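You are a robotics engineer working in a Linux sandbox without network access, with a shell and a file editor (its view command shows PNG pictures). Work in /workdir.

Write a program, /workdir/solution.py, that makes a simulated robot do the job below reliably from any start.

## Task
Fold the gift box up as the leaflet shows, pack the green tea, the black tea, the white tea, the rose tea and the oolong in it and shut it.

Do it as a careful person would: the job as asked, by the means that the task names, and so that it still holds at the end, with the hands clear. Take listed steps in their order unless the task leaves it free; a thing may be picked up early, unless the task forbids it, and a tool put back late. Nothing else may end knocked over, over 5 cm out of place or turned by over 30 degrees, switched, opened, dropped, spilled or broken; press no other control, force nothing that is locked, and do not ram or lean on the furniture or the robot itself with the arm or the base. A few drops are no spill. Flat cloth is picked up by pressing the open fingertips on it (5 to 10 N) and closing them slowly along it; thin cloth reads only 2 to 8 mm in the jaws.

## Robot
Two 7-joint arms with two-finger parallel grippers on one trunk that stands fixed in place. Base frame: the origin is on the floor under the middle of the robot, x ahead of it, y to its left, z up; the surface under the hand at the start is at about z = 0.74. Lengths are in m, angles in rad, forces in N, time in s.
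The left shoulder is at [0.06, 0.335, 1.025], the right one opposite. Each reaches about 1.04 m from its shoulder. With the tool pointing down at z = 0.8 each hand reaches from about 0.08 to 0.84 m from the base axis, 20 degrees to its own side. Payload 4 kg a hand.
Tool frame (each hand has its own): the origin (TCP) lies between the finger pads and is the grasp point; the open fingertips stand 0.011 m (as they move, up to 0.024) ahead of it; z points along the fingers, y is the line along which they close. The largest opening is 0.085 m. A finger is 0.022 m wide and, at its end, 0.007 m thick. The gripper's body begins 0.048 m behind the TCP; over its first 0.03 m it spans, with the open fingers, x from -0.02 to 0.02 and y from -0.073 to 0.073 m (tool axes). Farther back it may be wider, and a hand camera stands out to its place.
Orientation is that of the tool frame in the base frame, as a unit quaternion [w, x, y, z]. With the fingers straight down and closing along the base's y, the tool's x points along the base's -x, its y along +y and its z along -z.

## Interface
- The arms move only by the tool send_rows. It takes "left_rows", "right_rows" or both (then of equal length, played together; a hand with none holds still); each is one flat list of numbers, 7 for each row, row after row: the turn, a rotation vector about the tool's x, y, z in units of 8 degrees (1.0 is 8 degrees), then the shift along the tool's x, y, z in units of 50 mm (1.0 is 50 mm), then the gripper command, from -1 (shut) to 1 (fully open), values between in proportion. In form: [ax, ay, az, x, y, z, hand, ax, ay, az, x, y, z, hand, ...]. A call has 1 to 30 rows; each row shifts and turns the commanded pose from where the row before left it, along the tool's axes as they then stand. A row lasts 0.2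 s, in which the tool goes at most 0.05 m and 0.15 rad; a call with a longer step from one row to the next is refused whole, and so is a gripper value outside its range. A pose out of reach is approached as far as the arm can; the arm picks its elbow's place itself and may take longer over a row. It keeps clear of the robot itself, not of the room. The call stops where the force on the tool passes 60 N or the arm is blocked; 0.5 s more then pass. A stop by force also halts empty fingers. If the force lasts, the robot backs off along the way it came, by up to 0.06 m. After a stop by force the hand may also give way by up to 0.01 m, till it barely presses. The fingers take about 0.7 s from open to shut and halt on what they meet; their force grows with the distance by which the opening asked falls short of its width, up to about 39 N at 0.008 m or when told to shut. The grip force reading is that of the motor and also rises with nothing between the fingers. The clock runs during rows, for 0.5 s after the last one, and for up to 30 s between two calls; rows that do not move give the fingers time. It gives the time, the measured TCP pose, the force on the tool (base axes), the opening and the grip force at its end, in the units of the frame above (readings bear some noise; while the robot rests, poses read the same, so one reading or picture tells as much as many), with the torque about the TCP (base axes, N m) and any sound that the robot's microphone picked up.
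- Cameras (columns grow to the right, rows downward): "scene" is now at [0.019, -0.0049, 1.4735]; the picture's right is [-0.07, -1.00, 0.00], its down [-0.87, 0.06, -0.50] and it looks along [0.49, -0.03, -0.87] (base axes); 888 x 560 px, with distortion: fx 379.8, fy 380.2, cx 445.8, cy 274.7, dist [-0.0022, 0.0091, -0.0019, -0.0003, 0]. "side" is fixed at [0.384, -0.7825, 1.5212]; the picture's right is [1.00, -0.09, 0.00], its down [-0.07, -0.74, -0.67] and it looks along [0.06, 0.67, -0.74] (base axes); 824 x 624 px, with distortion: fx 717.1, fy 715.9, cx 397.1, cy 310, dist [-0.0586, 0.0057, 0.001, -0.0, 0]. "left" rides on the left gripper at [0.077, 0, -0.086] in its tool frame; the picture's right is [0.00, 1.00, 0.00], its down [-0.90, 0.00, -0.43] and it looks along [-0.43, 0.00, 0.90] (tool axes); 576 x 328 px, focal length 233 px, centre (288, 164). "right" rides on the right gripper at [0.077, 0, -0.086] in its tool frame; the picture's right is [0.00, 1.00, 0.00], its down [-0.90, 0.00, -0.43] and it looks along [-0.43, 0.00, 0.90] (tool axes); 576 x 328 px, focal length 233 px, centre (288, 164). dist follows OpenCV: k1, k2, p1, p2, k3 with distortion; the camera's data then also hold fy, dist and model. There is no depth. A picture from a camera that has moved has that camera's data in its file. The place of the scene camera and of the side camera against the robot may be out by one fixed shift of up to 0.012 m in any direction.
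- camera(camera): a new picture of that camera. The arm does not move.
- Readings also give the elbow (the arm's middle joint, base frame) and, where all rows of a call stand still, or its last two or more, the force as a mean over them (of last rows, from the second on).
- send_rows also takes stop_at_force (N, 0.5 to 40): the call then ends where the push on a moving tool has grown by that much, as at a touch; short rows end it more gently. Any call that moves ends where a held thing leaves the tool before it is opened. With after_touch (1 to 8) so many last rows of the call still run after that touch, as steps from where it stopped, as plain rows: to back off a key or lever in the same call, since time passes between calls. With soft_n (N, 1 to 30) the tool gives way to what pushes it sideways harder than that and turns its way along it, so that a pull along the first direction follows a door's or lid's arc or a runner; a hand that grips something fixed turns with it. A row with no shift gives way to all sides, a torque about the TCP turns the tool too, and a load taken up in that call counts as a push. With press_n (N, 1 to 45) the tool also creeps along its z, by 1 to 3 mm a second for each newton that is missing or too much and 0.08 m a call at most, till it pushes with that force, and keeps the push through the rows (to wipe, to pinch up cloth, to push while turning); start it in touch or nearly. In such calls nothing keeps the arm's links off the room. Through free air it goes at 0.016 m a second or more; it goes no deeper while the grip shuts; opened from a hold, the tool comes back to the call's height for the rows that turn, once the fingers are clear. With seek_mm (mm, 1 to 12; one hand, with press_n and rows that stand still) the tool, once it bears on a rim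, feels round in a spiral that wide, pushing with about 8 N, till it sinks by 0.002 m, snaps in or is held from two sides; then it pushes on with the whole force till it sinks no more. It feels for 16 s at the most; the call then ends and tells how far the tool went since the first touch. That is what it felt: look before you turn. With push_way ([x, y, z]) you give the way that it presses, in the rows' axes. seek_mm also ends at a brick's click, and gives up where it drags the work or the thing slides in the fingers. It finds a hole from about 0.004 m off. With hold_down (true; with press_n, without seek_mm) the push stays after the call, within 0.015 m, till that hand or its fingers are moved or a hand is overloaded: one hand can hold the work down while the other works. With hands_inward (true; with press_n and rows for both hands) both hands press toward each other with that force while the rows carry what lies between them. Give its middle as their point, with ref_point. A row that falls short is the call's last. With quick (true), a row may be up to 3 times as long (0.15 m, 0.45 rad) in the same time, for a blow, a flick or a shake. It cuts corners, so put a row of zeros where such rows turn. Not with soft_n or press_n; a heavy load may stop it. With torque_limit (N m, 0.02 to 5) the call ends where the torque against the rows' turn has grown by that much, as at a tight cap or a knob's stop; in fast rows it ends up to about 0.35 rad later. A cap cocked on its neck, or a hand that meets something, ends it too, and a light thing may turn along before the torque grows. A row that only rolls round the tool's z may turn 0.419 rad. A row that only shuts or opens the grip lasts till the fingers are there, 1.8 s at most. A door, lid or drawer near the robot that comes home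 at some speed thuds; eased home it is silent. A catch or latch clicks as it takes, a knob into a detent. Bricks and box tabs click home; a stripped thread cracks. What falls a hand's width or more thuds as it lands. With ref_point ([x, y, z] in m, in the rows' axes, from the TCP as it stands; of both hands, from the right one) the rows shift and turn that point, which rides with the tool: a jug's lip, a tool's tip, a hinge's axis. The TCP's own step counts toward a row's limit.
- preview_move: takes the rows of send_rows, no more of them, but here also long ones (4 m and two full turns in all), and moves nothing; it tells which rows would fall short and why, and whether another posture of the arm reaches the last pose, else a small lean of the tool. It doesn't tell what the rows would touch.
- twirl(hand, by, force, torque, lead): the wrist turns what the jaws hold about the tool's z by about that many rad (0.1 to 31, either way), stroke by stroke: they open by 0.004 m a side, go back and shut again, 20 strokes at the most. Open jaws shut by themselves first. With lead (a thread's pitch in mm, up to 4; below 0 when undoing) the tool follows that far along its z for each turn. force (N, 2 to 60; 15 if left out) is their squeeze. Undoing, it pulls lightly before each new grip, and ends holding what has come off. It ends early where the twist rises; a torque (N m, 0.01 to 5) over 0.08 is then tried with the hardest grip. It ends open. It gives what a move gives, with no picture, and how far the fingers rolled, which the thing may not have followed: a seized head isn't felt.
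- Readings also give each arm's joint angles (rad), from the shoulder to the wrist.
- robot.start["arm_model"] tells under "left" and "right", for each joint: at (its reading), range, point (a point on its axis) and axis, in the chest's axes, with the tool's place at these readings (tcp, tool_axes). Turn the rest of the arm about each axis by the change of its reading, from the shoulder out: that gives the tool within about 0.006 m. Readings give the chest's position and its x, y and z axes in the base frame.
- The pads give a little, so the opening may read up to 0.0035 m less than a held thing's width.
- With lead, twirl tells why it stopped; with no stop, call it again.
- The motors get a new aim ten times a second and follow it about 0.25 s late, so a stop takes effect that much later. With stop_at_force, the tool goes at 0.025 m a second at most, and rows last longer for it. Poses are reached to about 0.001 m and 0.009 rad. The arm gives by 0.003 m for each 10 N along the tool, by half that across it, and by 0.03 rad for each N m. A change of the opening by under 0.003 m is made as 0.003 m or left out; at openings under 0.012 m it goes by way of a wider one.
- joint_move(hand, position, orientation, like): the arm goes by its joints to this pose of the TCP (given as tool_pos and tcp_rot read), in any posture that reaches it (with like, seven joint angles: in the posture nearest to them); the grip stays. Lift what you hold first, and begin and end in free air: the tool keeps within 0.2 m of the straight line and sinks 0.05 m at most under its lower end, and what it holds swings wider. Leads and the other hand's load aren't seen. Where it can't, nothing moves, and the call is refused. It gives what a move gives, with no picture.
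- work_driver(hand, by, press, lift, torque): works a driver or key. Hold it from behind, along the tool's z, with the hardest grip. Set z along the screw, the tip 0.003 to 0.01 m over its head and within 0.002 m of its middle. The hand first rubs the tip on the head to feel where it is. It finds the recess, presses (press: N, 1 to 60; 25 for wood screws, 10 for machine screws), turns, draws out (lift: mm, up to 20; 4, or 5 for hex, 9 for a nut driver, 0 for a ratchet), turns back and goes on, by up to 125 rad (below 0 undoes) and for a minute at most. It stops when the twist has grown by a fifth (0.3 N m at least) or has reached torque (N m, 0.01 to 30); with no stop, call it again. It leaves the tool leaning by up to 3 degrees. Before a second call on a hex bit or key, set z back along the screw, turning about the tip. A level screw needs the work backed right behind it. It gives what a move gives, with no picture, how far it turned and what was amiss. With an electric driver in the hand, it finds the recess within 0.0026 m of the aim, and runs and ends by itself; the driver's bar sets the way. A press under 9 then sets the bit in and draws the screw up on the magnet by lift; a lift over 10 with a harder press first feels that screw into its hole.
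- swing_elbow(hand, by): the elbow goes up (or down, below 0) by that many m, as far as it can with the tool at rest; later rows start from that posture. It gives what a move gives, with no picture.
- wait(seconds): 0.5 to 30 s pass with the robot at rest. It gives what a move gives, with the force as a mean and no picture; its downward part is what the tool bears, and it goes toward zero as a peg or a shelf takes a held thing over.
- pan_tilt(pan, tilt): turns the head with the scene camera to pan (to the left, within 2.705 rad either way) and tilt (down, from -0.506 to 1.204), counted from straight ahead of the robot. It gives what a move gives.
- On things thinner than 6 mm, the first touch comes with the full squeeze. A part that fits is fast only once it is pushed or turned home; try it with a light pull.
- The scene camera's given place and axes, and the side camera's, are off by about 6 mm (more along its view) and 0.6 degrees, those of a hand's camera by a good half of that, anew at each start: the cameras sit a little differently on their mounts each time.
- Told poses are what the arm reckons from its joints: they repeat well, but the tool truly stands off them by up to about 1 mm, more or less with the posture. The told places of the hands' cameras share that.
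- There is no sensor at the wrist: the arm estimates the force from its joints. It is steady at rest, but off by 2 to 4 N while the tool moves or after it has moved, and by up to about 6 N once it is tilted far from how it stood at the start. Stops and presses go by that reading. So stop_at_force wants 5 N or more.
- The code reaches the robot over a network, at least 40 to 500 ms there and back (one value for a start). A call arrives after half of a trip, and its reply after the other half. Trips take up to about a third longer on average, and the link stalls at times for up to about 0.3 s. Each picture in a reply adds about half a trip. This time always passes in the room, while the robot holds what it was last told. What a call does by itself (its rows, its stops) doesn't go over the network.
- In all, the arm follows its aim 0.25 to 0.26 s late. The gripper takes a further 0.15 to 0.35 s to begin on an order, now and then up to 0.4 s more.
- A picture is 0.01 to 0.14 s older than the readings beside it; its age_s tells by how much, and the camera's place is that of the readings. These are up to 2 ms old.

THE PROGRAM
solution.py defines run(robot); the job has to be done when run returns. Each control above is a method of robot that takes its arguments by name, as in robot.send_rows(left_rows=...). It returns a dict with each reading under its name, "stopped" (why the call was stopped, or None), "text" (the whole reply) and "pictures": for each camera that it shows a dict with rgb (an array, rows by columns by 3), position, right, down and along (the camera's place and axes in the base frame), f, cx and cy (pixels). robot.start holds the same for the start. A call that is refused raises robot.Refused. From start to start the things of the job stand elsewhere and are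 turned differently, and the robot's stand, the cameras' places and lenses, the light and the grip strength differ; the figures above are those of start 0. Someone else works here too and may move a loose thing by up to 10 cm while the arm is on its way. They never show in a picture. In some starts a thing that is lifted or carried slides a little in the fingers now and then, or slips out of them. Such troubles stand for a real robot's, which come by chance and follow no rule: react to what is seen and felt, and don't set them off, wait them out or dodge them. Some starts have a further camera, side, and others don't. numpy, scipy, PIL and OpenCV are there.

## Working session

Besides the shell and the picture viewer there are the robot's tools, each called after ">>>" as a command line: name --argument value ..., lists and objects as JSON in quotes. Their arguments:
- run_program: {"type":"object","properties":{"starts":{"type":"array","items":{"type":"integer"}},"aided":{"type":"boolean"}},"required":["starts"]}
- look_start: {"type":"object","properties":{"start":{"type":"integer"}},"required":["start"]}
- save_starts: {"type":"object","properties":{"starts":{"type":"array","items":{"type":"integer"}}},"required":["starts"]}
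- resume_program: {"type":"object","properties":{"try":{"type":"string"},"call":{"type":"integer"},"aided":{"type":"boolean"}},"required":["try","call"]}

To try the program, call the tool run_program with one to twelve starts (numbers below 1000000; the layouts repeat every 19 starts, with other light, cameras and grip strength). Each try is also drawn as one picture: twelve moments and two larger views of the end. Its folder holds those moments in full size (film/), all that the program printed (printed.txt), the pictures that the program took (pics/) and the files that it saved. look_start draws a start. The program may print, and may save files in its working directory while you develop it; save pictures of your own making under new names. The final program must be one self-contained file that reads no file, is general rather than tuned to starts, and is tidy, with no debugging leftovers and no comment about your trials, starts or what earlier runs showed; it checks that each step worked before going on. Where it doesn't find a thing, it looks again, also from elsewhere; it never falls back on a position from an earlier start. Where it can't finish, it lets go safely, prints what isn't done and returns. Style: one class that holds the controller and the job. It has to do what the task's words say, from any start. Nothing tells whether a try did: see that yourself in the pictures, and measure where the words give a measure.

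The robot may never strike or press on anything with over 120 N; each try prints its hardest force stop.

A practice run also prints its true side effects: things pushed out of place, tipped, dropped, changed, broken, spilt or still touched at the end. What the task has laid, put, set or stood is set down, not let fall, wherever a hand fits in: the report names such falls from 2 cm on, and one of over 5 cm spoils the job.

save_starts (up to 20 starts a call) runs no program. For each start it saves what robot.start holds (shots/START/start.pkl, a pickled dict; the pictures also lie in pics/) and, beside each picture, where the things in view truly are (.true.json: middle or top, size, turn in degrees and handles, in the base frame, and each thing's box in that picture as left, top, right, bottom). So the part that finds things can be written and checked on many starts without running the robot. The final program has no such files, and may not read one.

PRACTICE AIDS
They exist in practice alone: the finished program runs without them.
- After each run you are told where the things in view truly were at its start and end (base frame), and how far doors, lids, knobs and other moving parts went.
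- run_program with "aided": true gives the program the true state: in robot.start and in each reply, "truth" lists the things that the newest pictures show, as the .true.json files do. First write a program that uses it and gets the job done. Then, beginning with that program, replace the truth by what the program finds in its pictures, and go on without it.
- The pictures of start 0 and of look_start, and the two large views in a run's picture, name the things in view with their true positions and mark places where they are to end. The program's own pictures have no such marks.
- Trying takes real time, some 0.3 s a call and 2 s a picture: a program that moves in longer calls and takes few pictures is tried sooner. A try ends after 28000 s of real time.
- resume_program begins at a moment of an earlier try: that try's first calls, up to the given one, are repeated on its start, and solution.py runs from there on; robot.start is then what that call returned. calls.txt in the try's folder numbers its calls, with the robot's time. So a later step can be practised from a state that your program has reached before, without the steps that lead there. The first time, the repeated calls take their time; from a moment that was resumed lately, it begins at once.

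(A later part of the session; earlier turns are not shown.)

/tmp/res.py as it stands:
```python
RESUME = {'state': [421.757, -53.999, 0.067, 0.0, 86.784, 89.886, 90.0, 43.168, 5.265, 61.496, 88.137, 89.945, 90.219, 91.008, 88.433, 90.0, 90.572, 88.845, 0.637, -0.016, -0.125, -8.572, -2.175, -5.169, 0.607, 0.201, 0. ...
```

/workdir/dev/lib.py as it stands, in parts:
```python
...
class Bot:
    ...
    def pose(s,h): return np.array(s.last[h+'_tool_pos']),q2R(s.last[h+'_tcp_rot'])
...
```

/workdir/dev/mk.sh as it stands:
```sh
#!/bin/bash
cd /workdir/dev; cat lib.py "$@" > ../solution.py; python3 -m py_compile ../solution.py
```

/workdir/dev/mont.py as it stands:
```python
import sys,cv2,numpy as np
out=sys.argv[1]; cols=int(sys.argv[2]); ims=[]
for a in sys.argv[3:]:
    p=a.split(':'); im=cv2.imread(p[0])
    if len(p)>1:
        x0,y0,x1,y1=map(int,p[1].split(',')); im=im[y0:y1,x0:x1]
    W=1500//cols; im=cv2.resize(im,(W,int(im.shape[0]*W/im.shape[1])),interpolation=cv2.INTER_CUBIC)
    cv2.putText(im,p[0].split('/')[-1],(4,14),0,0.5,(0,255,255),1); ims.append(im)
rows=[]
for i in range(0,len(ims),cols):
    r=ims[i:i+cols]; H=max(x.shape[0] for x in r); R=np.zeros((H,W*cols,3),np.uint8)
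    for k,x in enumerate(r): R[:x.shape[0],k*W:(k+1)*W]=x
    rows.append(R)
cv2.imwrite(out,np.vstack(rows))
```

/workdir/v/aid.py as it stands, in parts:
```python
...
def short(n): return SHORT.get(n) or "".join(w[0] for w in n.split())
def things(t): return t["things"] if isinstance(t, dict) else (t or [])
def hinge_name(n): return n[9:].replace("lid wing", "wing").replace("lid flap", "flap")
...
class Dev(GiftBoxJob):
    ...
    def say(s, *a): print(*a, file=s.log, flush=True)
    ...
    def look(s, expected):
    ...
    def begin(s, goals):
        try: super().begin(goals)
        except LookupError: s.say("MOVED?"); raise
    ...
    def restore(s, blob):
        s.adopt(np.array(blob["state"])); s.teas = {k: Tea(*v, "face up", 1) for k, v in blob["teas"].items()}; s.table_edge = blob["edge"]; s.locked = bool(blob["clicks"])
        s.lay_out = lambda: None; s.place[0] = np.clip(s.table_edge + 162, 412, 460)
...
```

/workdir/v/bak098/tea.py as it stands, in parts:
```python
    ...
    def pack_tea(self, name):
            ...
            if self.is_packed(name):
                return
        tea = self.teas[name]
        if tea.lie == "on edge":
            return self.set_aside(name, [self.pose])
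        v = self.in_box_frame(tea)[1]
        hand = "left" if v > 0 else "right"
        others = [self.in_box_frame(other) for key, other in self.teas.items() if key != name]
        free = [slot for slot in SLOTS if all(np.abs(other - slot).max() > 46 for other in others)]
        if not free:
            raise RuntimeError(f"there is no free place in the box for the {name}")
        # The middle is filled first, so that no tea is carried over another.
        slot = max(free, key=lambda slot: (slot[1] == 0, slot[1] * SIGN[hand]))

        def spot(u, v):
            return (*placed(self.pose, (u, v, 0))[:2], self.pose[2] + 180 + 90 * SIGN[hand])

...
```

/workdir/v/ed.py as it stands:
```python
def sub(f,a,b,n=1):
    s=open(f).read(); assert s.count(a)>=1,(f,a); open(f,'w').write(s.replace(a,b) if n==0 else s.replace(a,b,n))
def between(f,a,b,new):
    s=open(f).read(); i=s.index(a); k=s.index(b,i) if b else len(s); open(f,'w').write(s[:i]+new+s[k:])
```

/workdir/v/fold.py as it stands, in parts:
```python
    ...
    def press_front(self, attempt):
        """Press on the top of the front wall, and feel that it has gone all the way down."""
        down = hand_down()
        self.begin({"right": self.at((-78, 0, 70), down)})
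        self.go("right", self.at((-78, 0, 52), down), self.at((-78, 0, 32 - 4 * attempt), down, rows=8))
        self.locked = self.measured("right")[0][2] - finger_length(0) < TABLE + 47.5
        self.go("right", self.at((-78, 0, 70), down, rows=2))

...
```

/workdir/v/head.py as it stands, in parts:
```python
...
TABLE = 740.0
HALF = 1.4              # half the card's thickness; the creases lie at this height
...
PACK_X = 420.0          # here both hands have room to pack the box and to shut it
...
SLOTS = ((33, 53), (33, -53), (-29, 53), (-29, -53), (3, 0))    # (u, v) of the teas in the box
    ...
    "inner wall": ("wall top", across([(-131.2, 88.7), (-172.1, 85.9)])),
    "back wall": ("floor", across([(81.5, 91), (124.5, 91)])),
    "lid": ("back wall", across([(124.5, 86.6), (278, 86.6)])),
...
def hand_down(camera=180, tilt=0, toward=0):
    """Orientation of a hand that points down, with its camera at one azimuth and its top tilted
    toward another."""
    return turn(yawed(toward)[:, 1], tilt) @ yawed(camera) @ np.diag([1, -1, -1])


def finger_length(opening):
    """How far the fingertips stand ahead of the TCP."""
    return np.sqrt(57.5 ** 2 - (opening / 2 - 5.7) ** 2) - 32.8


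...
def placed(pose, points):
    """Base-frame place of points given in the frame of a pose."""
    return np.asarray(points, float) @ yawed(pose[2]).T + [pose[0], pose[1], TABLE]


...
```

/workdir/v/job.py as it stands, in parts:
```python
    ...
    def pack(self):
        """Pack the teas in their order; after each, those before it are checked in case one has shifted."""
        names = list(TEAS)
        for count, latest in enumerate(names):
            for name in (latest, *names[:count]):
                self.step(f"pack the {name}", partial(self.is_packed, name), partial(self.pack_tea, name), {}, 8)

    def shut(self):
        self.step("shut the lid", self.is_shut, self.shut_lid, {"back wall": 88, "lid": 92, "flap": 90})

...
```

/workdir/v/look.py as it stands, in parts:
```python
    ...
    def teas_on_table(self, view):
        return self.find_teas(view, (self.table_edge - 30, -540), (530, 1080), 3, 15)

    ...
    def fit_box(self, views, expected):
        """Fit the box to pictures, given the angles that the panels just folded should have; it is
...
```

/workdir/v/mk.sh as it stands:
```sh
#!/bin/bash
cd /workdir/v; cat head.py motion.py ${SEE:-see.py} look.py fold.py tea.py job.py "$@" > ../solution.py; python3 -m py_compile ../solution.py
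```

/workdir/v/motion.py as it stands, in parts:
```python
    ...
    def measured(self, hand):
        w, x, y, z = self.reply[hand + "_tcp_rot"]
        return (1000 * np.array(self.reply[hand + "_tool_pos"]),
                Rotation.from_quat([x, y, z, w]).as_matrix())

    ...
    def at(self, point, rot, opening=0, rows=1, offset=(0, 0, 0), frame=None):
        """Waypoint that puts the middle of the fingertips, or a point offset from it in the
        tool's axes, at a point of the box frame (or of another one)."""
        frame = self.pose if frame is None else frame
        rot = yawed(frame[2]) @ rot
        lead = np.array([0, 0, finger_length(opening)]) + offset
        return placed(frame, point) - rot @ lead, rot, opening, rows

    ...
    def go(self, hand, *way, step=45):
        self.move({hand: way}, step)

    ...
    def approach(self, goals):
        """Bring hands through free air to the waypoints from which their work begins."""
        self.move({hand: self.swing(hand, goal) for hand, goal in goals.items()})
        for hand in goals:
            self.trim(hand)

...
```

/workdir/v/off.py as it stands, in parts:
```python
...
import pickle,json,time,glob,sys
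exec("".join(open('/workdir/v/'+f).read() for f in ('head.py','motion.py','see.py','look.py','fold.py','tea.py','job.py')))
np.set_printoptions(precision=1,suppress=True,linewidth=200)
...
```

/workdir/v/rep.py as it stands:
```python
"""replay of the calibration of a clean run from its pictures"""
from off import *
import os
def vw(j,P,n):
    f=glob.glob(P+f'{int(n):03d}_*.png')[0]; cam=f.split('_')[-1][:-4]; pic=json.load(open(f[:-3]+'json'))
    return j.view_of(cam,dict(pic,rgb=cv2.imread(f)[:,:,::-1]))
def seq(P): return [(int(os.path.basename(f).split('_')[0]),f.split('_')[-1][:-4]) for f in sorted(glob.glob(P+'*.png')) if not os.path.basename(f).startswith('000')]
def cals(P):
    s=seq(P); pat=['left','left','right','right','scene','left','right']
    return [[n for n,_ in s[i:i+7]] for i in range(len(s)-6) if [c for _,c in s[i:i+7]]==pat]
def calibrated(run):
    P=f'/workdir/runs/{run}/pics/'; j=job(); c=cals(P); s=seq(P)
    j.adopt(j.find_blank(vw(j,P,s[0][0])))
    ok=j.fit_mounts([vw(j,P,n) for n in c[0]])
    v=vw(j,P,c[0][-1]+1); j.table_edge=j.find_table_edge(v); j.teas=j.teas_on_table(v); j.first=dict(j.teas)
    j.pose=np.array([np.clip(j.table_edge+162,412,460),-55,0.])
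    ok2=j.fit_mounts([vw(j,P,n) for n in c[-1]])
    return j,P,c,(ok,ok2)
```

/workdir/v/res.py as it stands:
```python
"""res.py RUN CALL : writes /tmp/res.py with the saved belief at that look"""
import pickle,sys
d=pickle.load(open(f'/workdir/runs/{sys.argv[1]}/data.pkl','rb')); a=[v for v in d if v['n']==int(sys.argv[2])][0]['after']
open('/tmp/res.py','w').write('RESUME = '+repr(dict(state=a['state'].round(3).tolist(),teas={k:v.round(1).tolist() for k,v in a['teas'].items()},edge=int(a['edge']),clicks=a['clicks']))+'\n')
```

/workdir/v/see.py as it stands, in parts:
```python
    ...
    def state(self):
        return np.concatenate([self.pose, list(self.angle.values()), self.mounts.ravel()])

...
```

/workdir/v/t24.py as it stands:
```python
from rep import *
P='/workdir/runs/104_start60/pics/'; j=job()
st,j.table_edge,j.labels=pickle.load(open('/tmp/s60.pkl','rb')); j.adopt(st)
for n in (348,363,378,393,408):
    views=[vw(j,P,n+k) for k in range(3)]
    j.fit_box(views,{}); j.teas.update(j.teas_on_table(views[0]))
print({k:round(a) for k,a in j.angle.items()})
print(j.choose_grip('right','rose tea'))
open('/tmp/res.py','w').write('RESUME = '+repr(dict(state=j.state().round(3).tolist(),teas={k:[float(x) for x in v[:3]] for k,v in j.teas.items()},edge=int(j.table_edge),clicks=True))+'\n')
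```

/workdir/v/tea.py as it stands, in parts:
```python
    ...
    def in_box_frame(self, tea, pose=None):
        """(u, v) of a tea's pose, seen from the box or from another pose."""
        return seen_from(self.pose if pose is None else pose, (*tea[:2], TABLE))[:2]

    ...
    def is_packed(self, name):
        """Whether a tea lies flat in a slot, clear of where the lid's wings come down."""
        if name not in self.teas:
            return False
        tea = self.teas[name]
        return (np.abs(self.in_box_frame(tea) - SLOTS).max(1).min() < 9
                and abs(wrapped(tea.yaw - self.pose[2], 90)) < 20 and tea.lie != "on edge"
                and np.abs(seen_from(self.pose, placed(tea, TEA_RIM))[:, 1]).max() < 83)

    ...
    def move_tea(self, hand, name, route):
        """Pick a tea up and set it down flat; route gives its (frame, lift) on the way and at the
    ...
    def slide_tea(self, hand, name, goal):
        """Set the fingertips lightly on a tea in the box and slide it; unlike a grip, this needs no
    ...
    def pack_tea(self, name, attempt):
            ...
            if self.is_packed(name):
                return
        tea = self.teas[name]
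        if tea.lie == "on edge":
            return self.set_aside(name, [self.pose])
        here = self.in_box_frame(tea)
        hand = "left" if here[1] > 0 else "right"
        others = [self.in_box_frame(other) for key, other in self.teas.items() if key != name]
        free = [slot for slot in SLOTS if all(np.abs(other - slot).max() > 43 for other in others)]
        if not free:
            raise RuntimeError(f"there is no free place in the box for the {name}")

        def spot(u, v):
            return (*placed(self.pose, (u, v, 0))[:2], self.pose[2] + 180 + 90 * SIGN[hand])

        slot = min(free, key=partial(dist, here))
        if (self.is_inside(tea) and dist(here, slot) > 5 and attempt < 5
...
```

```bash
cd /workdir/v; cat > /tmp/e.py <<'E'
import sys; sys.path.insert(0,'/workdir/v')
from ed import *
sub('tea.py','''        return (np.abs(self.in_box_frame(tea) - SLOTS).max(1).min() < 9
''','''        return ((np.abs(self.in_box_frame(tea) - SLOTS) < (9, 6)).all(1).any()
''')
sub('tea.py','.max() > 43 for','.max() > 46 for')
E
python /tmp/e.py; cd ..; cat runs/104_start58/printed.txt; ls runs/104_start58 runs/104_start58/film; python - <<'E'
import sys; sys.path.insert(0,'/workdir/v')
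from rep import *
print(' '.join(f'{n}{c[0]}' for n,c in seq('/workdir/runs/104_start58/pics/')))
print(' '.join(f'{n}{c[0]}' for n,c in seq('/workdir/runs/104_start55/pics/'))[-200:])
E
cat runs/104_start55/printed.txt
```

```text
pack the oolong: stopped in row 12 (right hand): the held thing left the tool; the commanded pose is now the measured one
The box is folded, packed and shut.
runs/104_start58:
calls.txt
film
film.png
pics
printed.txt
solution.py

runs/104_start58/film:
00_0s.png
01_37s.png
02_79s.png
03_110s.png
04_167s.png
05_257s.png
06_374s.png
07_444s.png
08_513s.png
09_557s.png
10_651s.png
11_718s.png
4s 6l 9l 11r 14r 16s 17l 18r 19s 23r 25r 36s 37l 38r 41l 42r 50s 51l 52r 55l 56r 65s 66l 67r 70l 72l 75r 77r 80s 81l 82r 84l 85r 102s 103l 104r 106r 108l 122s 123l 124r 126r 127l 145s 146l 147r 149l 150r 170s 171l 172r 174l 175r 195s 196l 197r 199l 200r 243s 244l 245r 247l 248r 263s 264l 265r 267r 268l 283s 284l 285r 287r 293s 294l 295r 297l 298r 311s 312l 313r 315l 316r 326s 327l 328r 330r 335s 336l 337r 340l 342l 350s 351l 352r 355l 357l 365s 366l 367r 370l 372l 380s 381l 382r 385r 387r 395s 396l 397r 400r 402r 409s 410l 411r 414r 416r 424s 425l 426r 429l 430r 450s 451l 452r
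 345r 347l 348r 358s 359l 360r 362r 367s 368l 369r 372l 374l 382s 383l 384r 387l 389l 397s 398l 399r 402l 404l 412s 413l 414r 417r 419r 427s 428l 429r 432r 434r 442s 443l 444r 447l 448r 468s 469l 470r
The box is folded, packed and shut.
```

```bash
cd /workdir; rm -f /tmp/m2.png; P=runs/104_start58/pics; Q=runs/104_start55/pics; python dev/mont.py /tmp/m2.png 3 $P/244_left.png:150,40,420,200 $P/245_right.png:150,40,420,200 $P/330_right.png $P/336_left.png:150,40,420,200 $P/451_left.png:200,40,450,190 $P/452_right.png:130,40,380,190 $Q/442_scene.png:330,130,630,380 $Q/443_left.png:150,40,420,200 $Q/469_left.png:200,40,450,190
```

```text
(no output)
```

View /tmp/m2.png

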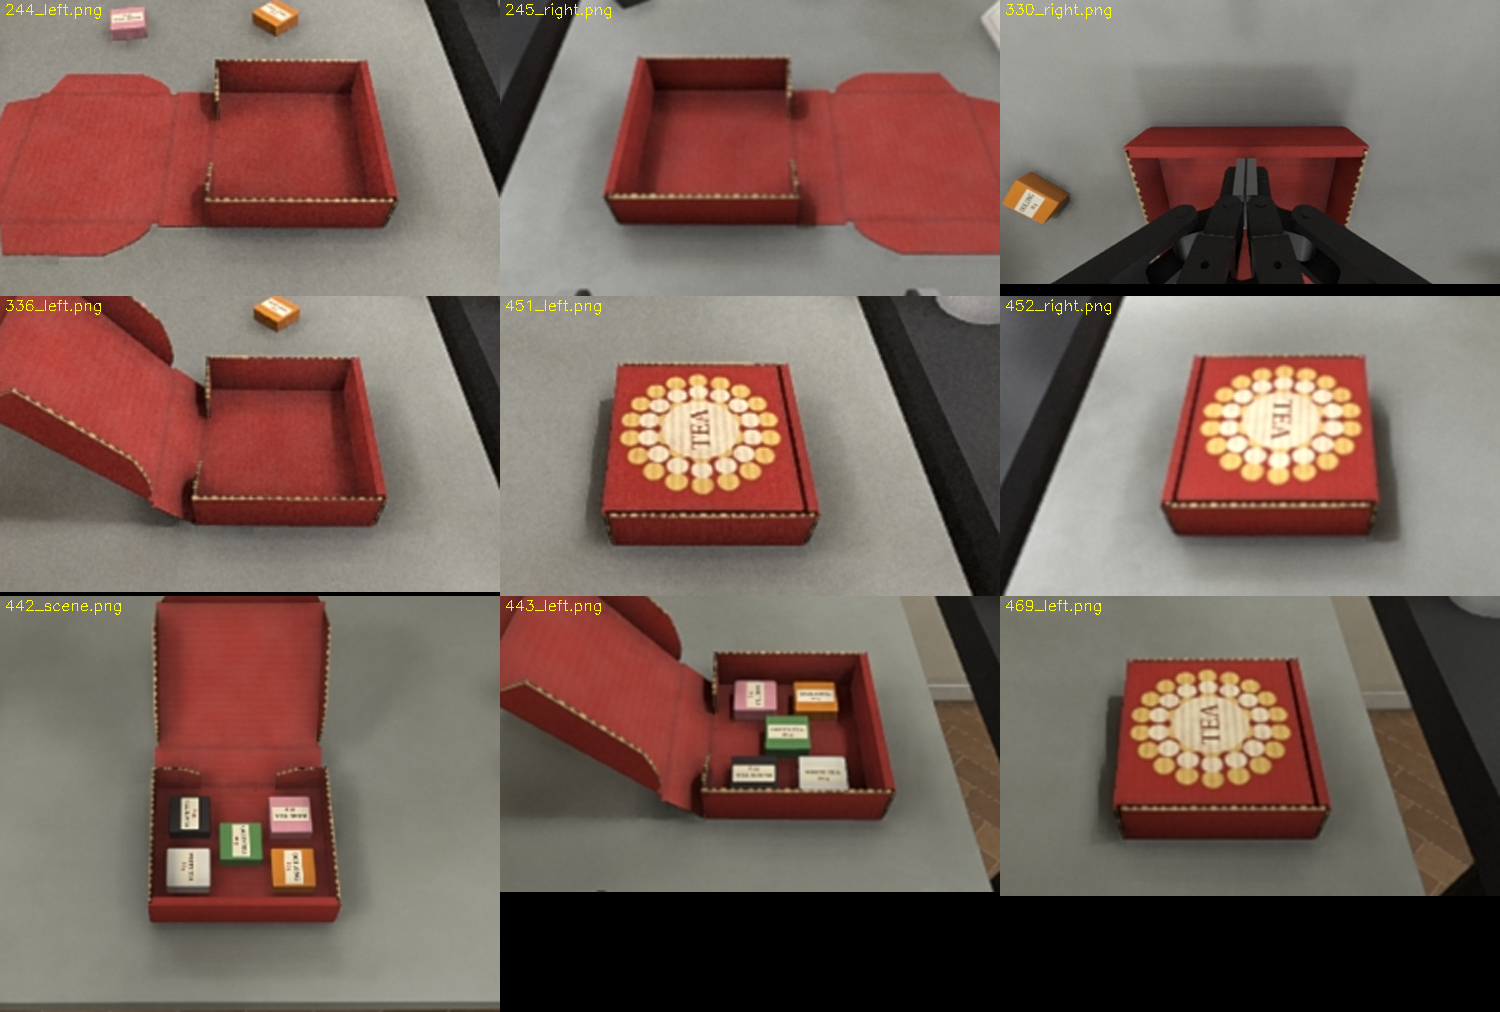

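```bash
cd /workdir; grep -h "click" runs/*/log.txt | sed 's/ j\[[^]]*\]//g' | cut -c1-220 | tail -24; sed -n 158,215p runs/104_start58/calls.txt | tr '\n' ';'
```

```text
32 318s roll_front |l [-77,67,49] F[0,4,49] w0 g30 box(-3,-3,2,-0) C=97 B=84 ls=89 rs=89 click, click 
191 340s roll_front |l [-76,67,50] F[0,6,23] w0 g18 C=99 B=82 click, click 
183 357s roll_front |r [-78,-31,3] F[-2,0,3] w10 g0 C=96 B=83 rs=89 click, click 
188 324s roll_front |l [-76,66,50] F[-1,3,26] w0 g33 C=100 B=81 click, click 
206 424s roll_front |l [-75,67,50] F[-4,4,23] w0 g19 C=100 B=81 click, click 
195 337s roll_front |r [-80,-29,5] F[1,-1,4] w9 g16  click, click 
192 394s roll_front |l [-78,68,64] F[1,2,1] w0 g29 |r [-78,-30,7] F[0,1,0] w9 g4 box(-1,-3,2,1) B=81 click, click 
192 394s roll_front |r [-78,-30,7] F[0,1,0] w9 g4 box(-1,-3,2,1) click, click 
235 419s roll_front |r [-81,-30,7] F[0,0,-1] w9 g16  click, click 
204 357s roll_front |l [-76,68,50] F[-1,5,24] w0 g20 C=97 B=83 click, click 
207 410s roll_front |r [-80,-30,4] F[-3,-1,1] w10 g2 C=97 B=83 ls=89 click, click 
31 412s roll_front |l [-78,68,50] F[2,4,23] w0 g17 C=96 B=84 click, click 
183 415s roll_front |l [-76,68,50] F[1,2,28] w0 g24 C=100 B=81 click, click 
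180 314s roll_front |l [-78,67,50] F[-1,3,26] w0 g35 C=101 B=80 click, click 
232 418s roll_front |l [-77,68,50] F[-1,5,31] w0 g23 C=99 B=82 click, click 
199 444s roll_front |l [-77,67,50] F[-2,1,26] w0 g35 C=100 B=81 click, click 
194 366s roll_front |l [-77,68,50] F[-5,8,22] w0 g20 C=99 B=82 click, click 
231 426s roll_front |l [-78,67,50] F[2,2,25] w0 g18 C=99 B=82 click, click 
185 385s roll_front |l [-78,67,50] F[-3,-1,21] w0 g25 C=100 B=80 click, click 
209 456s roll_front |l [-77,68,50] F[-1,3,24] w0 g20 C=99 B=82 click, click 
158 285.2 s send_rows;159 287.5 s send_rows;160 290.7 s send_rows;161 292.7 s send_rows;162 293.9 s send_rows;163 294.9 s send_rows;164 299.1 s send_rows;165 299.2 s camera;166 299.3 s camera;167 299.5 s camera;168 307.8 s send_rows;169 307.9 s camera;170 308.0 s camera;171 309.7 s send_rows;172 310.9 s send_rows;173 311.7 s send_rows;174 312.5 s send_rows;175 318.3 s send_rows;176 322.5 s send_rows;177 324.3 s send_rows;178 325.3 s send_rows;179 326.3 s send_rows;180 327.3 s send_rows;181 329.3 s send_rows;182 330.5 s send_rows;183 331.5 s send_rows;184 332.5 s send_rows;185 333.5 s send_rows;186 335.0 s send_rows;187 336.4 s send_rows;188 337.9 s send_rows;189 339.4 s send_rows;190 340.9 s send_rows;191 345.7 s send_rows;192 346.7 s send_rows;193 349.5 s send_rows;194 351.1 s send_rows;195 354.1 s send_rows;196 355.7 s send_rows;197 358.7 s send_rows;198 359.9 s send_rows;199 360.7 s send_rows;200 362.1 s send_rows;201 363.7 s send_rows;202 365.3 s send_rows;203 366.3 s send_rows;204 367.9 s send_rows;205 368.9 s send_rows;206 370.1 s send_rows;207 371.2 s send_rows;208 374.5 s send_rows;209 374.6 s camera;210 374.8 s camera;211 374.9 s camera;212 382.6 s send_rows;213 382.7 s camera;214 382.8 s camera;215 384.5 s send_rows;
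```

```bash
cd /workdir; grep -n camera runs/104_start58/calls.txt | awk -F'[: ]' '$2>285 && $2<310 {printf "%s ", $2}'; echo; cd v; cat > t26.py <<'E'
from rep import *
j,P,c,ok=calibrated('104_start58'); print(c,ok,j.pose,j.table_edge)
j.pose=np.array([420,-54,0.])
for k in j.angle: j.angle[k]=0 if k=='floor' else 90
j.angle.update({'back wall':41,'lid':6,'flap':60})
for n in (326,335):
    views=[vw(j,P,n+k) for k in range(3)]
    print(j.fit_box(views,{}),j.pose); j.teas.update(j.teas_on_table(views[0]))
print({k:round(a) for k,a in j.angle.items()})
open('/tmp/res.py','w').write('RESUME = '+repr(dict(state=j.state().round(3).tolist(),teas={k:[float(x) for x in v[:3]] for k,v in j.teas.items()},edge=int(j.table_edge),clicks=True))+'\n')
E
python t26.py; python - <<'E'
import re
c=[l.split() for l in open('/workdir/runs/104_start58/calls.txt') if l.strip()]
cams=[int(x[0]) for x in c if x[-1]=='camera']
import sys; sys.path.insert(0,'/workdir/v')
from rep import seq
s=seq('/workdir/runs/104_start58/pics/'); print(len(cams),len(s)); print([(a,b) for a,b in zip(cams,s) if 320<b[0]<340])
E
```

```text
288 289 290 292 297 298 299 302 304 
[[6, 9, 11, 14, 16, 17, 18], [70, 72, 75, 77, 80, 81, 82]] (np.True_, np.True_) [412.8 -56.4   0.2] 206
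0.8696296296296296 [418.4 -54.5  -0. ]
0.8251121076233184 [418.  -54.4  -0.1]
{'floor': 0, 'front wall': 88, 'wall top': 90, 'inner wall': 90, 'back wall': 41, 'lid': 6, 'flap': 62, 'left side': 90, 'left front ear': 90, 'left back ear': 90, 'left wing': 90, 'right side': 88, 'right front ear': 90, 'right back ear': 90, 'right wing': 89}
124 124
[(288, (326, 'scene')), (289, (327, 'left')), (290, (328, 'right')), (292, (330, 'right')), (297, (335, 'scene')), (298, (336, 'left')), (299, (337, 'right'))]
```

```bash
cd /workdir/v; cat > /tmp/probe.py <<'E'
def run(robot):
    j = Dev(robot); j.restore(RESUME); j.place[0] = PACK_X
    def tell(tag):
        r = j.robot.camera(camera="left"); t = things(r["truth"])
        j.say(tag, {short(hinge_name(x["name"])): x["now"] for x in t if "now" in x}, [x["centre"] for x in t if x["name"] == "gift box"], "tip", round(j.measured("right")[0][2] - finger_length(0) - TABLE, 1))
    tell("start"); down = hand_down()
    j.approach({"right": j.at((-78, 0, 70), down)})
    for u, v, z in ((-78, 0, 32), (-70, 0, 32), (-70, 0, 26), (-70, 50, 28), (-70, -50, 28)):
        j.go("right", j.at((u, v, 52), down), j.at((u, v, z), down, rows=8)); tell(f"pressing {u} {v} {z}")
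        j.go("right", j.at((u, v, 70), down, rows=2)); tell("after")
E
./mk.sh aid.py /tmp/res.py /tmp/probe.py
```

```text
(no output)
```

>>> resume_program --try "104_start58" --call 290 --aided true

```text
start 58: the program ran to its end; ended at 541 s after 22 calls; force stops 0; side effects: none; picture: runs/110_start58/film.png
truly, at the start (base frame, m): gift box middle [0.433, 0.033, 0.741], turned -72.0 degrees; green tea middle [0.458, 0.355, 0.748], turned 146.0 degrees; gift box inside top [0.435, 0.034, 0.743], turned -72.0 degrees; black tea middle [0.274, 0.229, 0.748], turned 35.0 degrees; white tea middle [0.334, 0.307, 0.748], turned 138.0 degrees; rose tea middle [0.608, -0.102, 0.748], turned 11.0 degrees; oolong middle [0.417, -0.286, 0.748], turned 135.0 degrees; gift box right side middle [0.467, -0.074, 0.741], turned to 0.0 degrees (shut 90.0, open 0.0); gift box right front ear middle [0.367, -0.106, 0.741], turned to -0.0 degrees (shut 90.0, open 0.0); gift box right back ear middle [0.565, -0.043, 0.741], turned to 0.0 degrees (shut 90.0, open 0.0); gift box front wall middle [0.335, 0.002, 0.741], turned to -0.0 degrees (shut 90.0, open 0.0); gift box left back ear middle [0.496, 0.172, 0.741], turned to 0.0 degrees (shut 90.0, open 0.0); gift box wall top middle [0.311, -0.006, 0.741], turned to -0.0 degrees (shut 90.0, open 0.0); gift box inner wall middle [0.288, -0.013, 0.741], turned to 0.0 degrees (shut 90.0, open 0.0); gift box left side middle [0.399, 0.141, 0.741], turned to 0.0 degrees (shut 90.0, open 0.0); gift box left lid wing middle [0.596, 0.194, 0.741], turned to 0.0 degrees (shut 90.0, open 0.0)
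truly, at the end (base frame, m): gift box middle [0.424, -0.05, 0.741], turned -90.0 degrees; green tea middle [0.458, 0.355, 0.748], turned 146.0 degrees; gift box inside top [0.426, -0.05, 0.743], turned -90.0 degrees; black tea middle [0.274, 0.229, 0.748], turned 35.0 degrees; white tea middle [0.334, 0.307, 0.748], turned 138.0 degrees; rose tea middle [0.605, -0.271, 0.748], turned 10.0 degrees; oolong middle [0.417, -0.286, 0.748], turned 135.0 degrees; gift box right front ear middle [0.346, -0.115, 0.763], turned to 89.5 degrees (shut 90.0, open 0.0); gift box wall top middle [0.345, -0.05, 0.785], turned to 90.4 degrees (shut 90.0, open 0.0); gift box inner wall middle [0.349, -0.05, 0.763], turned to 88.6 degrees (shut 90.0, open 0.0); gift box front wall middle [0.342, -0.05, 0.763], turned to 89.3 degrees (shut 90.0, open 0.0); gift box right side middle [0.424, -0.142, 0.763], turned to 89.3 degrees (shut 90.0, open 0.0); gift box left front ear middle [0.346, 0.015, 0.763], turned to 89.5 degrees (shut 90.0, open 0.0); gift box right back ear middle [0.5, -0.118, 0.763], turned to 94.0 degrees (shut 90.0, open 0.0); gift box left side middle [0.424, 0.042, 0.763], turned to 89.3 degrees (shut 90.0, open 0.0); gift box back wall middle [0.522, -0.05, 0.756], turned to 40.7 degrees (shut 90.0, open 0.0)
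truly, parts that move: gift box right side turns from 90 (shut) to 0 (open) degrees: 0 at the start, 0 to 157.3 on the way, 89.3 at the end; gift box right front ear turns from 90 (shut) to 0 (open) degrees: -0 at the start, -67.1 to 162.5 on the way, 89.5 at the end; gift box right back ear turns from 90 (shut) to 0 (open) degrees: 0 at the start, -67 to 162.9 on the way, 94 at the end; gift box front wall turns from 90 (shut) to 0 (open) degrees: -0 at the start, -0 to 90.7 on the way, 89.3 at the end; gift box left back ear turns from 90 (shut) to 0 (open) degrees: 0 at the start, -44.8 to 162.2 on the way, 91.7 at the end; gift box wall top turns from 90 (shut) to 0 (open) degrees: -0 at the start, -0 to 95 on the way, 90.4 at the end; gift box inner wall turns from 90 (shut) to 0 (open) degrees: 0 at the start, 0 to 108.8 on the way, 88.6 at the end; gift box left side turns from 90 (shut) to 0 (open) degrees: 0 at the start, -0.1 to 150.8 on the way, 89.3 at the end
```

```bash
cd /workdir; sed 's/ j\[[^]]*\]//' runs/110_start58/log.txt
```

```text
start {'rw': 82.4, 'lw': 0.1, 'rs': 88.6, 'ls': 88.5, 'rbe': 94.0, 'lbe': 91.7, 'rfe': 89.5, 'lfe': 89.5, 'F': 52.2} [[0.425, -0.05, 0.741]] tip 197.2
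2 522s run |r [-80,0,70] F[0,2,-1] w0 g21 box(7,4,1,0) B=79 C=100 A=89 rfe=90 lfe=90 rs=89 ls=88 rbe=94 lbe=92  
TRIM r [-1.5, -0.1, 0.4] [0.1, 0.1, 0.4]
3 525s run |r [-77,0,45] F[-3,-6,30] w0 g16 box(7,4,1,0) B=88 C=91  
pressing -78 0 32 {'B': 88.4, 'A': 90.6, 'C': 90.6, 'rfe': 90.4, 'lfe': 90.6, 'rs': 89.1, 'ls': 89.1, 'rbe': 94.0, 'lbe': 91.7} [[0.425, -0.05, 0.741]] tip 44.9
5 526s run |r [-78,0,71] F[0,2,0] w0 g20 box(7,4,1,0)  
after {'B': 88.8, 'A': 89.3, 'C': 90.2, 'rfe': 89.5, 'lfe': 89.5, 'rs': 89.1, 'ls': 89.1, 'rbe': 94.0, 'lbe': 91.7} [[0.425, -0.05, 0.741]] tip 70.6
7 528s run |r [-69,0,45] F[-2,-3,32] w0 g16 box(7,4,1,0)  
pressing -70 0 32 {'B': 89.1, 'C': 89.9, 'A': 90.6, 'rfe': 90.3, 'lfe': 90.3, 'rs': 89.1, 'ls': 89.1, 'rbe': 94.0, 'lbe': 91.7} [[0.425, -0.05, 0.741]] tip 44.7
9 530s run |r [-70,0,71] F[-1,2,-1] w0 g21 box(7,4,1,0)  
after {'B': 89.2, 'C': 89.8, 'A': 89.3, 'rfe': 89.5, 'lfe': 89.5, 'rs': 89.1, 'ls': 89.1, 'rbe': 94.0, 'lbe': 91.7} [[0.425, -0.05, 0.741]] tip 70.6
11 532s run |r [-69,0,45] F[-2,-7,42] w0 g16 box(7,4,1,0) B=90 C=89  
pressing -70 0 26 {'B': 90.0, 'C': 89.0, 'A': 90.6, 'rfe': 90.2, 'lfe': 90.2, 'rs': 89.2, 'ls': 89.2, 'rbe': 94.0, 'lbe': 91.7} [[0.425, -0.05, 0.741]] tip 44.9
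13 533s run |r [-70,0,71] F[1,2,0] w0 g21 box(6,4,1,0)  
after {'B': 90.3, 'C': 88.8, 'A': 89.3, 'rfe': 89.5, 'lfe': 89.5, 'rs': 89.2, 'ls': 89.2, 'rbe': 94.0, 'lbe': 91.7} [[0.424, -0.05, 0.741]] tip 70.7
15 536s run |r [-69,50,45] F[-3,-8,36] w0 g16 box(6,4,1,0) D=41  
pressing -70 50 28 {'lfe': 90.1, 'B': 90.3, 'C': 88.7, 'A': 90.6, 'ls': 89.2, 'rfe': 90.1, 'lbe': 91.7, 'rs': 89.2, 'D': 40.8} [[0.424, -0.05, 0.741]] tip 44.8
17 537s run |r [-70,49,71] F[0,2,0] w0 g21 box(6,4,1,0)  
after {'B': 90.3, 'lfe': 89.5, 'C': 88.7, 'A': 89.3, 'ls': 89.2, 'rfe': 89.5, 'lbe': 91.7, 'rs': 89.2, 'D': 40.8} [[0.424, -0.05, 0.741]] tip 70.6
19 540s run |r [-69,-50,45] F[-2,-4,42] w0 g16 box(6,4,1,0)  
pressing -70 -50 28 {'rfe': 90.1, 'B': 90.4, 'C': 88.6, 'A': 90.6, 'rs': 89.3, 'lfe': 90.1, 'rbe': 94.0, 'ls': 89.3, 'D': 40.8} [[0.424, -0.05, 0.741]] tip 44.8
21 541s run |r [-70,-50,71] F[-1,1,1] w0 g20 box(6,4,1,0)  
after {'rfe': 89.5, 'B': 90.4, 'C': 88.6, 'A': 89.3, 'rs': 89.3, 'lfe': 89.5, 'rbe': 94.0, 'ls': 89.3, 'D': 40.7} [[0.424, -0.05, 0.741]] tip 70.8
```

```bash
cd /workdir/v; cat > /tmp/e.py <<'E'
import sys; sys.path.insert(0,'/workdir/v')
from ed import *
sub('fold.py','''        self.begin({"right": self.at((-78, 0, 70), down)})
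        self.go("right", self.at((-78, 0, 52), down), self.at((-78, 0, 32 - 4 * attempt), down, rows=8))
        self.locked = self.measured("right")[0][2] - finger_length(0) < TABLE + 47.5
        self.go("right", self.at((-78, 0, 70), down, rows=2))''','''        self.begin({"right": self.at((-74, 0, 70), down)})
        self.go("right", self.at((-74, 0, 52), down), self.at((-74, 0, 27 - 2 * attempt), down, rows=10))
        self.locked = self.measured("right")[0][2] - finger_length(0) < TABLE + 47.5
        self.go("right", self.at((-74, 0, 70), down, rows=2))''')
E
python /tmp/e.py; python t24.py >/dev/null; cat > /tmp/probe.py <<'E'
class Off(Dev):
    BAD = [("oolong", (-8, -12, 0)), ("oolong", (0, 0, 35)), ("rose tea", (20, -14, 0))]
def run(robot):
    j = Dev(robot); j.restore(RESUME); j.place[0] = PACK_X
    j.look({}); j.pack(); j.say("PACKED 1")
    def spot(u, v, yaw=0): return (*placed(j.pose, (u, v, 0))[:2], j.pose[2] + 90 + yaw)
    j.slide_tea("right", "rose tea", spot(53, -67)); j.look({}); j.slide_tea("right", "oolong", spot(-48, -66)); j.look({})
    j.say("SPOILT 2"); j.pack(); j.say("PACKED 2")
    j.move_tea("right", "rose tea", lambda f: [(f, 26), (spot(38, -58, 35), 26), (spot(38, -58, 35), 2 * HALF)]); j.look({})
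    j.say("SPOILT 3"); j.pack(); j.say("PACKED 3")
    j.slide_tea("left", "green tea", (*placed(j.pose, (-45, 0, 0))[:2], j.pose[2] + 270)); j.look({})
    j.slide_tea("left", "black tea", (*placed(j.pose, (53, 66, 0))[:2], j.pose[2] + 270)); j.look({})
    j.say("SPOILT 4"); j.pack(); j.say("PACKED 4")
    j.shut(); print(j.last_line)
E
./mk.sh aid.py /tmp/res.py /tmp/probe.py
```

```text
(no output)
```

>>> resume_program --try "104_start60" --call 369 --aided true

```text
start 60: the program ran to its end; ended at 1011 s after 173 calls; force stops 0; side effects: none; picture: runs/111_start60/film.png
truly, at the start (base frame, m): gift box middle [0.46, -0.075, 0.741], turned -68.0 degrees; green tea middle [0.483, 0.139, 0.748], turned 49.0 degrees; gift box inside top [0.462, -0.074, 0.743], turned -68.0 degrees; black tea middle [0.61, 0.169, 0.748], turned 135.0 degrees; white tea middle [0.406, 0.132, 0.748], turned 58.0 degrees; rose tea middle [0.56, -0.256, 0.748], turned -143.0 degrees; oolong middle [0.471, -0.329, 0.748], turned -153.0 degrees; gift box right side middle [0.502, -0.18, 0.741], turned to 0.0 degrees (shut 90.0, open 0.0); gift box right front ear middle [0.404, -0.218, 0.741], turned to -0.0 degrees (shut 90.0, open 0.0); gift box left back ear middle [0.514, 0.068, 0.741], turned to 0.0 degrees (shut 90.0, open 0.0); gift box left lid wing middle [0.612, 0.096, 0.741], turned to 0.0 degrees (shut 90.0, open 0.0); gift box right back ear middle [0.597, -0.142, 0.741], turned to 0.0 degrees (shut 90.0, open 0.0); gift box front wall middle [0.364, -0.113, 0.741], turned to -0.0 degrees (shut 90.0, open 0.0); gift box left side middle [0.419, 0.031, 0.741], turned to 0.0 degrees (shut 90.0, open 0.0); gift box wall top middle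 [0.341, -0.122, 0.741], turned to -0.0 degrees (shut 90.0, open 0.0); gift box inner wall middle [0.318, -0.131, 0.741], turned to -0.0 degrees (shut 90.0, open 0.0)
truly, at the end (base frame, m): gift box middle [0.419, -0.053, 0.741], turned -90.0 degrees; gift box inside top [0.421, -0.053, 0.743], turned -90.0 degrees; oolong middle [0.392, -0.106, 0.751], turned 180.0 degrees; gift box left lid wing middle [0.423, 0.034, 0.768], turned to 88.6 degrees (shut 90.0, open 0.0); gift box left side middle [0.419, 0.038, 0.763], turned to 89.1 degrees (shut 90.0, open 0.0); gift box right lid wing middle [0.424, -0.141, 0.768], turned to 89.2 degrees (shut 90.0, open 0.0); gift box right side middle [0.42, -0.145, 0.763], turned to 89.1 degrees (shut 90.0, open 0.0); gift box lid middle [0.427, -0.053, 0.784], turned to 93.1 degrees (shut 90.0, open 0.0); gift box back wall middle [0.502, -0.053, 0.763], turned to 87.0 degrees (shut 90.0, open 0.0); gift box wall top middle [0.341, -0.054, 0.785], turned to 89.4 degrees (shut 90.0, open 0.0); gift box lid flap middle [0.349, -0.054, 0.767], turned to 86.3 degrees (shut 90.0, open 0.0); gift box inner wall middle [0.345, -0.054, 0.763], turned to 89.7 degrees (shut 90.0, open 0.0); gift box front wall middle [0.337, -0.054, 0.763], turned to 89.3 degrees (shut 90.0, open 0.0)
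truly, parts that move: gift box right side turns from 90 (shut) to 0 (open) degrees: 0 at the start, 0 to 89.1 on the way, 89.1 at the end; gift box right front ear turns from 90 (shut) to 0 (open) degrees: -0 at the start, -0 to 89.5 on the way, 89.5 at the end; gift box left back ear turns from 90 (shut) to 0 (open) degrees: 0 at the start, 0 to 90.1 on the way, 89.3 at the end; gift box left lid wing turns from 90 (shut) to 0 (open) degrees: 0 at the start, 0 to 88.9 on the way, 88.6 at the end; gift box right back ear turns from 90 (shut) to 0 (open) degrees: 0 at the start, 0 to 90.2 on the way, 89.3 at the end; gift box front wall turns from 90 (shut) to 0 (open) degrees: -0 at the start, -0 to 89.3 on the way, 89.3 at the end; gift box left side turns from 90 (shut) to 0 (open) degrees: 0 at the start, 0 to 89.1 on the way, 89.1 at the end; gift box wall top turns from 90 (shut) to 0 (open) degrees: -0 at the start, -0 to 89.4 on the way, 89.4 at the end
LOOK 173 1009s q0.82 [421.8 -55.3   0.4] err[ 2.8 -2.3  0.4] A=87 B=90 C=90 D=88 E=92 F=129/86 ls=90 lfe=90 lbe=89 lw=91 rs=89 rfe=90 rbe=89 rw=88 !white tea[ 21.8 -60.5 -90. ] !rose tea[-44.  90.   1.]
```

```bash
cd /workdir; cat runs/111_start60/printed.txt; sed 's/ j\[[^]]*\]//' runs/111_start60/log.txt | grep -v "TRIM\|JOINTS\| park  *$" | sed 's/ A=8.* rw=[0-9]*//' | cut -c1-150 | grep -v shut_lid
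```

```text
LOOK 173 1009s q0.82 [421.8 -55.3   0.4] err[ 2.8 -2.3  0.4] A=87 B=90 C=90 D=88 E=92 F=129/86 ls=90 lfe=90 lbe=89 lw=91 rs=89 rfe=90 rbe=89 rw=88 !white tea[ 21.8 -60.5 -90. ] !rose tea[-44.  90.   1.]
1 733s park lw=89 rw=90 ls=89 rs=89 lbe=90 rbe=90 E=6 F=59 B=89  
LOOK 4 733s q0.79 [421.8 -54.6   0.3] err[ 1.8 -1.6  0.3]
5 739s slide_tea |r [39,-63,130] F[2,1,0] w20 g0 D=42 C=90  
6 740s slide_tea |r [38,-62,95] F[3,3,1] w20 g0 A=89  
SIGHT rose tea [ 1.5 -2.2 90. ]
8 743s slide_tea |r [34,-63,20] F[1,0,6] w20 g0   
9 744s slide_tea |r [33,-52,20] F[0,0,7] w20 g0 rose[33,-51,11]y0  
10 746s slide_tea |r [32,-52,80] F[2,1,-2] w20 g0   
LOOK 15 749s q0.83 [421.8 -54.3   0.3] err[ 1.8 -1.3  0.3]
16 755s move_tea |r [47,-276,131] F[2,0,1] w64 g0   
17 756s move_tea |r [46,-275,75] F[1,2,1] w64 g0   
SIGHT oolong [  0.8  -1.  271. ]
19 758s move_tea |r [48,-275,29] F[2,1,2] w64 g0   
SIGHT oolong [  1.2  -1.  271. ]
21 761s move_tea |r [48,-276,10] F[1,1,3] w64 g0   
22 763s move_tea |r [48,-276,7] F[2,1,3] w44 g19   
23 767s move_tea |r [-29,-52,57] F[2,1,1] w44 g19 oolon[-30,-52,59]y180  
24 769s move_tea |r [-29,-52,10] F[1,2,3] w44 g19 oolon[-30,-52,12]y180  
25 771s move_tea |r [-30,-53,78] F[0,2,1] w51 g0   
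LOOK 30 775s q0.84 [421.9 -54.4   0.3] err[ 1.9 -1.4  0.3]
PACKED 1
31 780s slide_tea |r [37,-51,130] F[-1,2,1] w20 g0   
32 782s slide_tea |r [34,-52,94] F[0,2,3] w20 g0   
SIGHT rose tea [ 1.5 -2.  90. ]
34 784s slide_tea |r [33,-52,20] F[2,-1,9] w20 g0   
35 786s slide_tea |r [51,-65,20] F[-1,4,4] w20 g0 rose[50,-64,11]y0  
36 787s slide_tea |r [52,-67,80] F[2,2,1] w20 g0 rbe=87  
LOOK 41 791s q0.83 [422.1 -54.5   0.3] err[ 2.1 -1.5  0.3]
42 797s slide_tea |r [-28,-54,130] F[2,-1,1] w20 g0   
43 798s slide_tea |r [-28,-53,95] F[-1,0,2] w20 g0   
SIGHT oolong [  2.   -1.8 270. ]
45 801s slide_tea |r [-28,-54,20] F[0,-1,7] w20 g0   
46 803s slide_tea |r [-48,-67,20] F[1,2,8] w20 g0 oolon[-49,-64,11]y180  
47 804s slide_tea |r [-48,-66,80] F[0,1,1] w20 g0   
LOOK 52 808s q0.82 [422.  -54.5   0.4] err[ 2.  -1.5  0.4]
SPOILT 2
53 813s slide_tea |r [55,-66,130] F[0,-2,1] w20 g0   
54 814s slide_tea |r [54,-65,94] F[0,1,-1] w20 g0   
SIGHT rose tea [ 1.  -1.8  0. ]
56 817s slide_tea |r [52,-65,20] F[0,1,8] w20 g0   
57 818s slide_tea |r [34,-52,20] F[3,-3,6] w20 g0 rose[34,-52,11]y0  
58 820s slide_tea |r [33,-52,80] F[2,2,0] w20 g0   
LOOK 63 824s q0.83 [422.1 -54.5   0.4] err[ 2.1 -1.5  0.4]
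64 829s slide_tea |r [-44,-64,130] F[1,1,1] w20 g0   
65 831s slide_tea |r [-44,-66,96] F[0,2,0] w20 g0   
SIGHT oolong [  1.   -1.5 270. ]
67 834s slide_tea |r [-49,-67,20] F[1,-1,6] w20 g0   
68 835s slide_tea |r [-29,-53,20] F[-1,-3,7] w20 g0 oolon[-29,-51,11]y180  
69 837s slide_tea |r [-29,-54,81] F[2,1,-1] w20 g0   
LOOK 74 841s q0.80 [422.1 -54.6   0.4] err[ 2.1 -1.6  0.4]
PACKED 2
75 848s move_tea |r [38,-54,128] F[0,2,3] w54 g0   
76 850s move_tea |r [36,-52,75] F[1,0,2] w54 g0   
SIGHT rose tea [ 1.2 -2.5 90. ]
78 852s move_tea |r [34,-53,28] F[1,1,3] w54 g0   
SIGHT rose tea [ 0.8 -6.8 90. ]
80 854s move_tea |r [33,-57,12] F[0,1,1] w54 g0   
81 857s move_tea |r [34,-58,11] F[2,2,1] w44 g18   
82 859s move_tea |r [37,-58,34] F[2,0,0] w44 g18 rose[34,-53,35]y35  
83 861s move_tea |r [37,-58,11] F[1,0,7] w44 g18 rose[34,-53,12]y35  
84 864s move_tea |r [37,-58,79] F[2,0,1] w51 g0   
LOOK 89 868s q0.80 [422.  -54.6   0.4] err[ 2.  -1.6  0.4]
SPOILT 3
90 874s move_tea |r [36,-53,130] F[1,-1,3] w64 g0   
91 875s move_tea |r [36,-52,76] F[2,1,2] w64 g0   
SIGHT rose tea [ 2.  -0.2 97. ]
93 877s move_tea |r [34,-51,30] F[2,1,3] w64 g0   
SIGHT rose tea [ 3. -2. 91.]
95 880s move_tea |r [35,-53,14] F[2,1,2] w64 g0   
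96 882s move_tea |r [36,-54,10] F[2,1,2] w44 g19   
97 884s move_tea |r [33,-52,33] F[2,3,2] w44 g19 rose[33,-50,35]y1  
98 886s move_tea |r [33,-52,10] F[2,-2,4] w44 g18 rose[33,-51,12]y1  
99 888s move_tea |r [32,-53,79] F[2,1,0] w51 g0   
LOOK 104 893s q0.83 [422.2 -54.5   0.4] err[ 2.2 -1.5  0.4]
PACKED 3
105 898s slide_tea |l [5,2,131] F[0,0,0] w20 g0   
106 900s slide_tea |l [6,2,95] F[-3,2,1] w20 g0   
SIGHT green tea [  0.   0. -90.]
108 902s slide_tea |l [4,3,19] F[-1,0,4] w20 g0 rfe=90  
109 904s slide_tea |l [-43,0,19] F[1,2,6] w20 g0 green[-44,0,11]y90  
110 906s slide_tea |l [-45,1,80] F[-1,1,1] w20 g0   
LOOK 115 910s q0.86 [422.2 -54.4   0.4] err[ 2.2 -1.4  0.4]
116 916s slide_tea |l [37,55,129] F[0,1,2] w20 g0   
117 918s slide_tea |l [38,54,96] F[1,0,1] w20 g0   
SIGHT black tea [  0.2  -0.2 270. ]
119 921s slide_tea |l [36,54,20] F[-1,1,4] w20 g0   
120 922s slide_tea |l [52,65,20] F[-4,-2,2] w20 g0 black[52,66,11]y-180 lbe=87  
121 924s slide_tea |l [53,66,81] F[-1,0,0] w20 g0 lbe=85  
LOOK 126 928s q0.81 [422.2 -54.5   0.2] err[ 2.2 -1.5  0.2]
SPOILT 4
127 933s slide_tea |r [-41,-1,130] F[1,1,1] w20 g0   
128 934s slide_tea |r [-41,-1,94] F[0,1,2] w20 g0   
SIGHT green tea [  1.   -1.8 -90. ]
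130 937s slide_tea |r [-42,-2,20] F[-3,-1,7] w20 g0 lfe=90  
131 939s slide_tea |r [3,1,20] F[-2,1,6] w20 g0 green[1,2,11]y90  
132 940s slide_tea |r [4,0,80] F[1,1,0] w20 g0   
LOOK 137 944s q0.81 [422.3 -54.5   0.4] err[ 2.3 -1.5  0.4]
138 949s slide_tea |l [56,66,131] F[0,1,0] w20 g0   
139 950s slide_tea |l [56,66,95] F[-1,0,0] w20 g0   
SIGHT black tea [ -0.2  -0.2 270. ]
141 953s slide_tea |l [52,66,19] F[-2,1,6] w20 g0   
142 954s slide_tea |l [35,53,19] F[2,1,5] w20 g0 black[35,54,11]y-180  
143 956s slide_tea |l [32,53,80] F[-1,1,1] w20 g0   
LOOK 148 960s q0.81 [422.4 -54.5   0.4] err[ 2.4 -1.5  0.4]
PACKED 4
170 1009s park box(-3,2,1,-0)  
LOOK 173 1009s q0.82 [421.8 -55.3   0.4] err[ 2.8 -2.3  0.4] !white tea[ 21.8 -60.5 -90. ] !rose tea[-44.  90.   1.]
```

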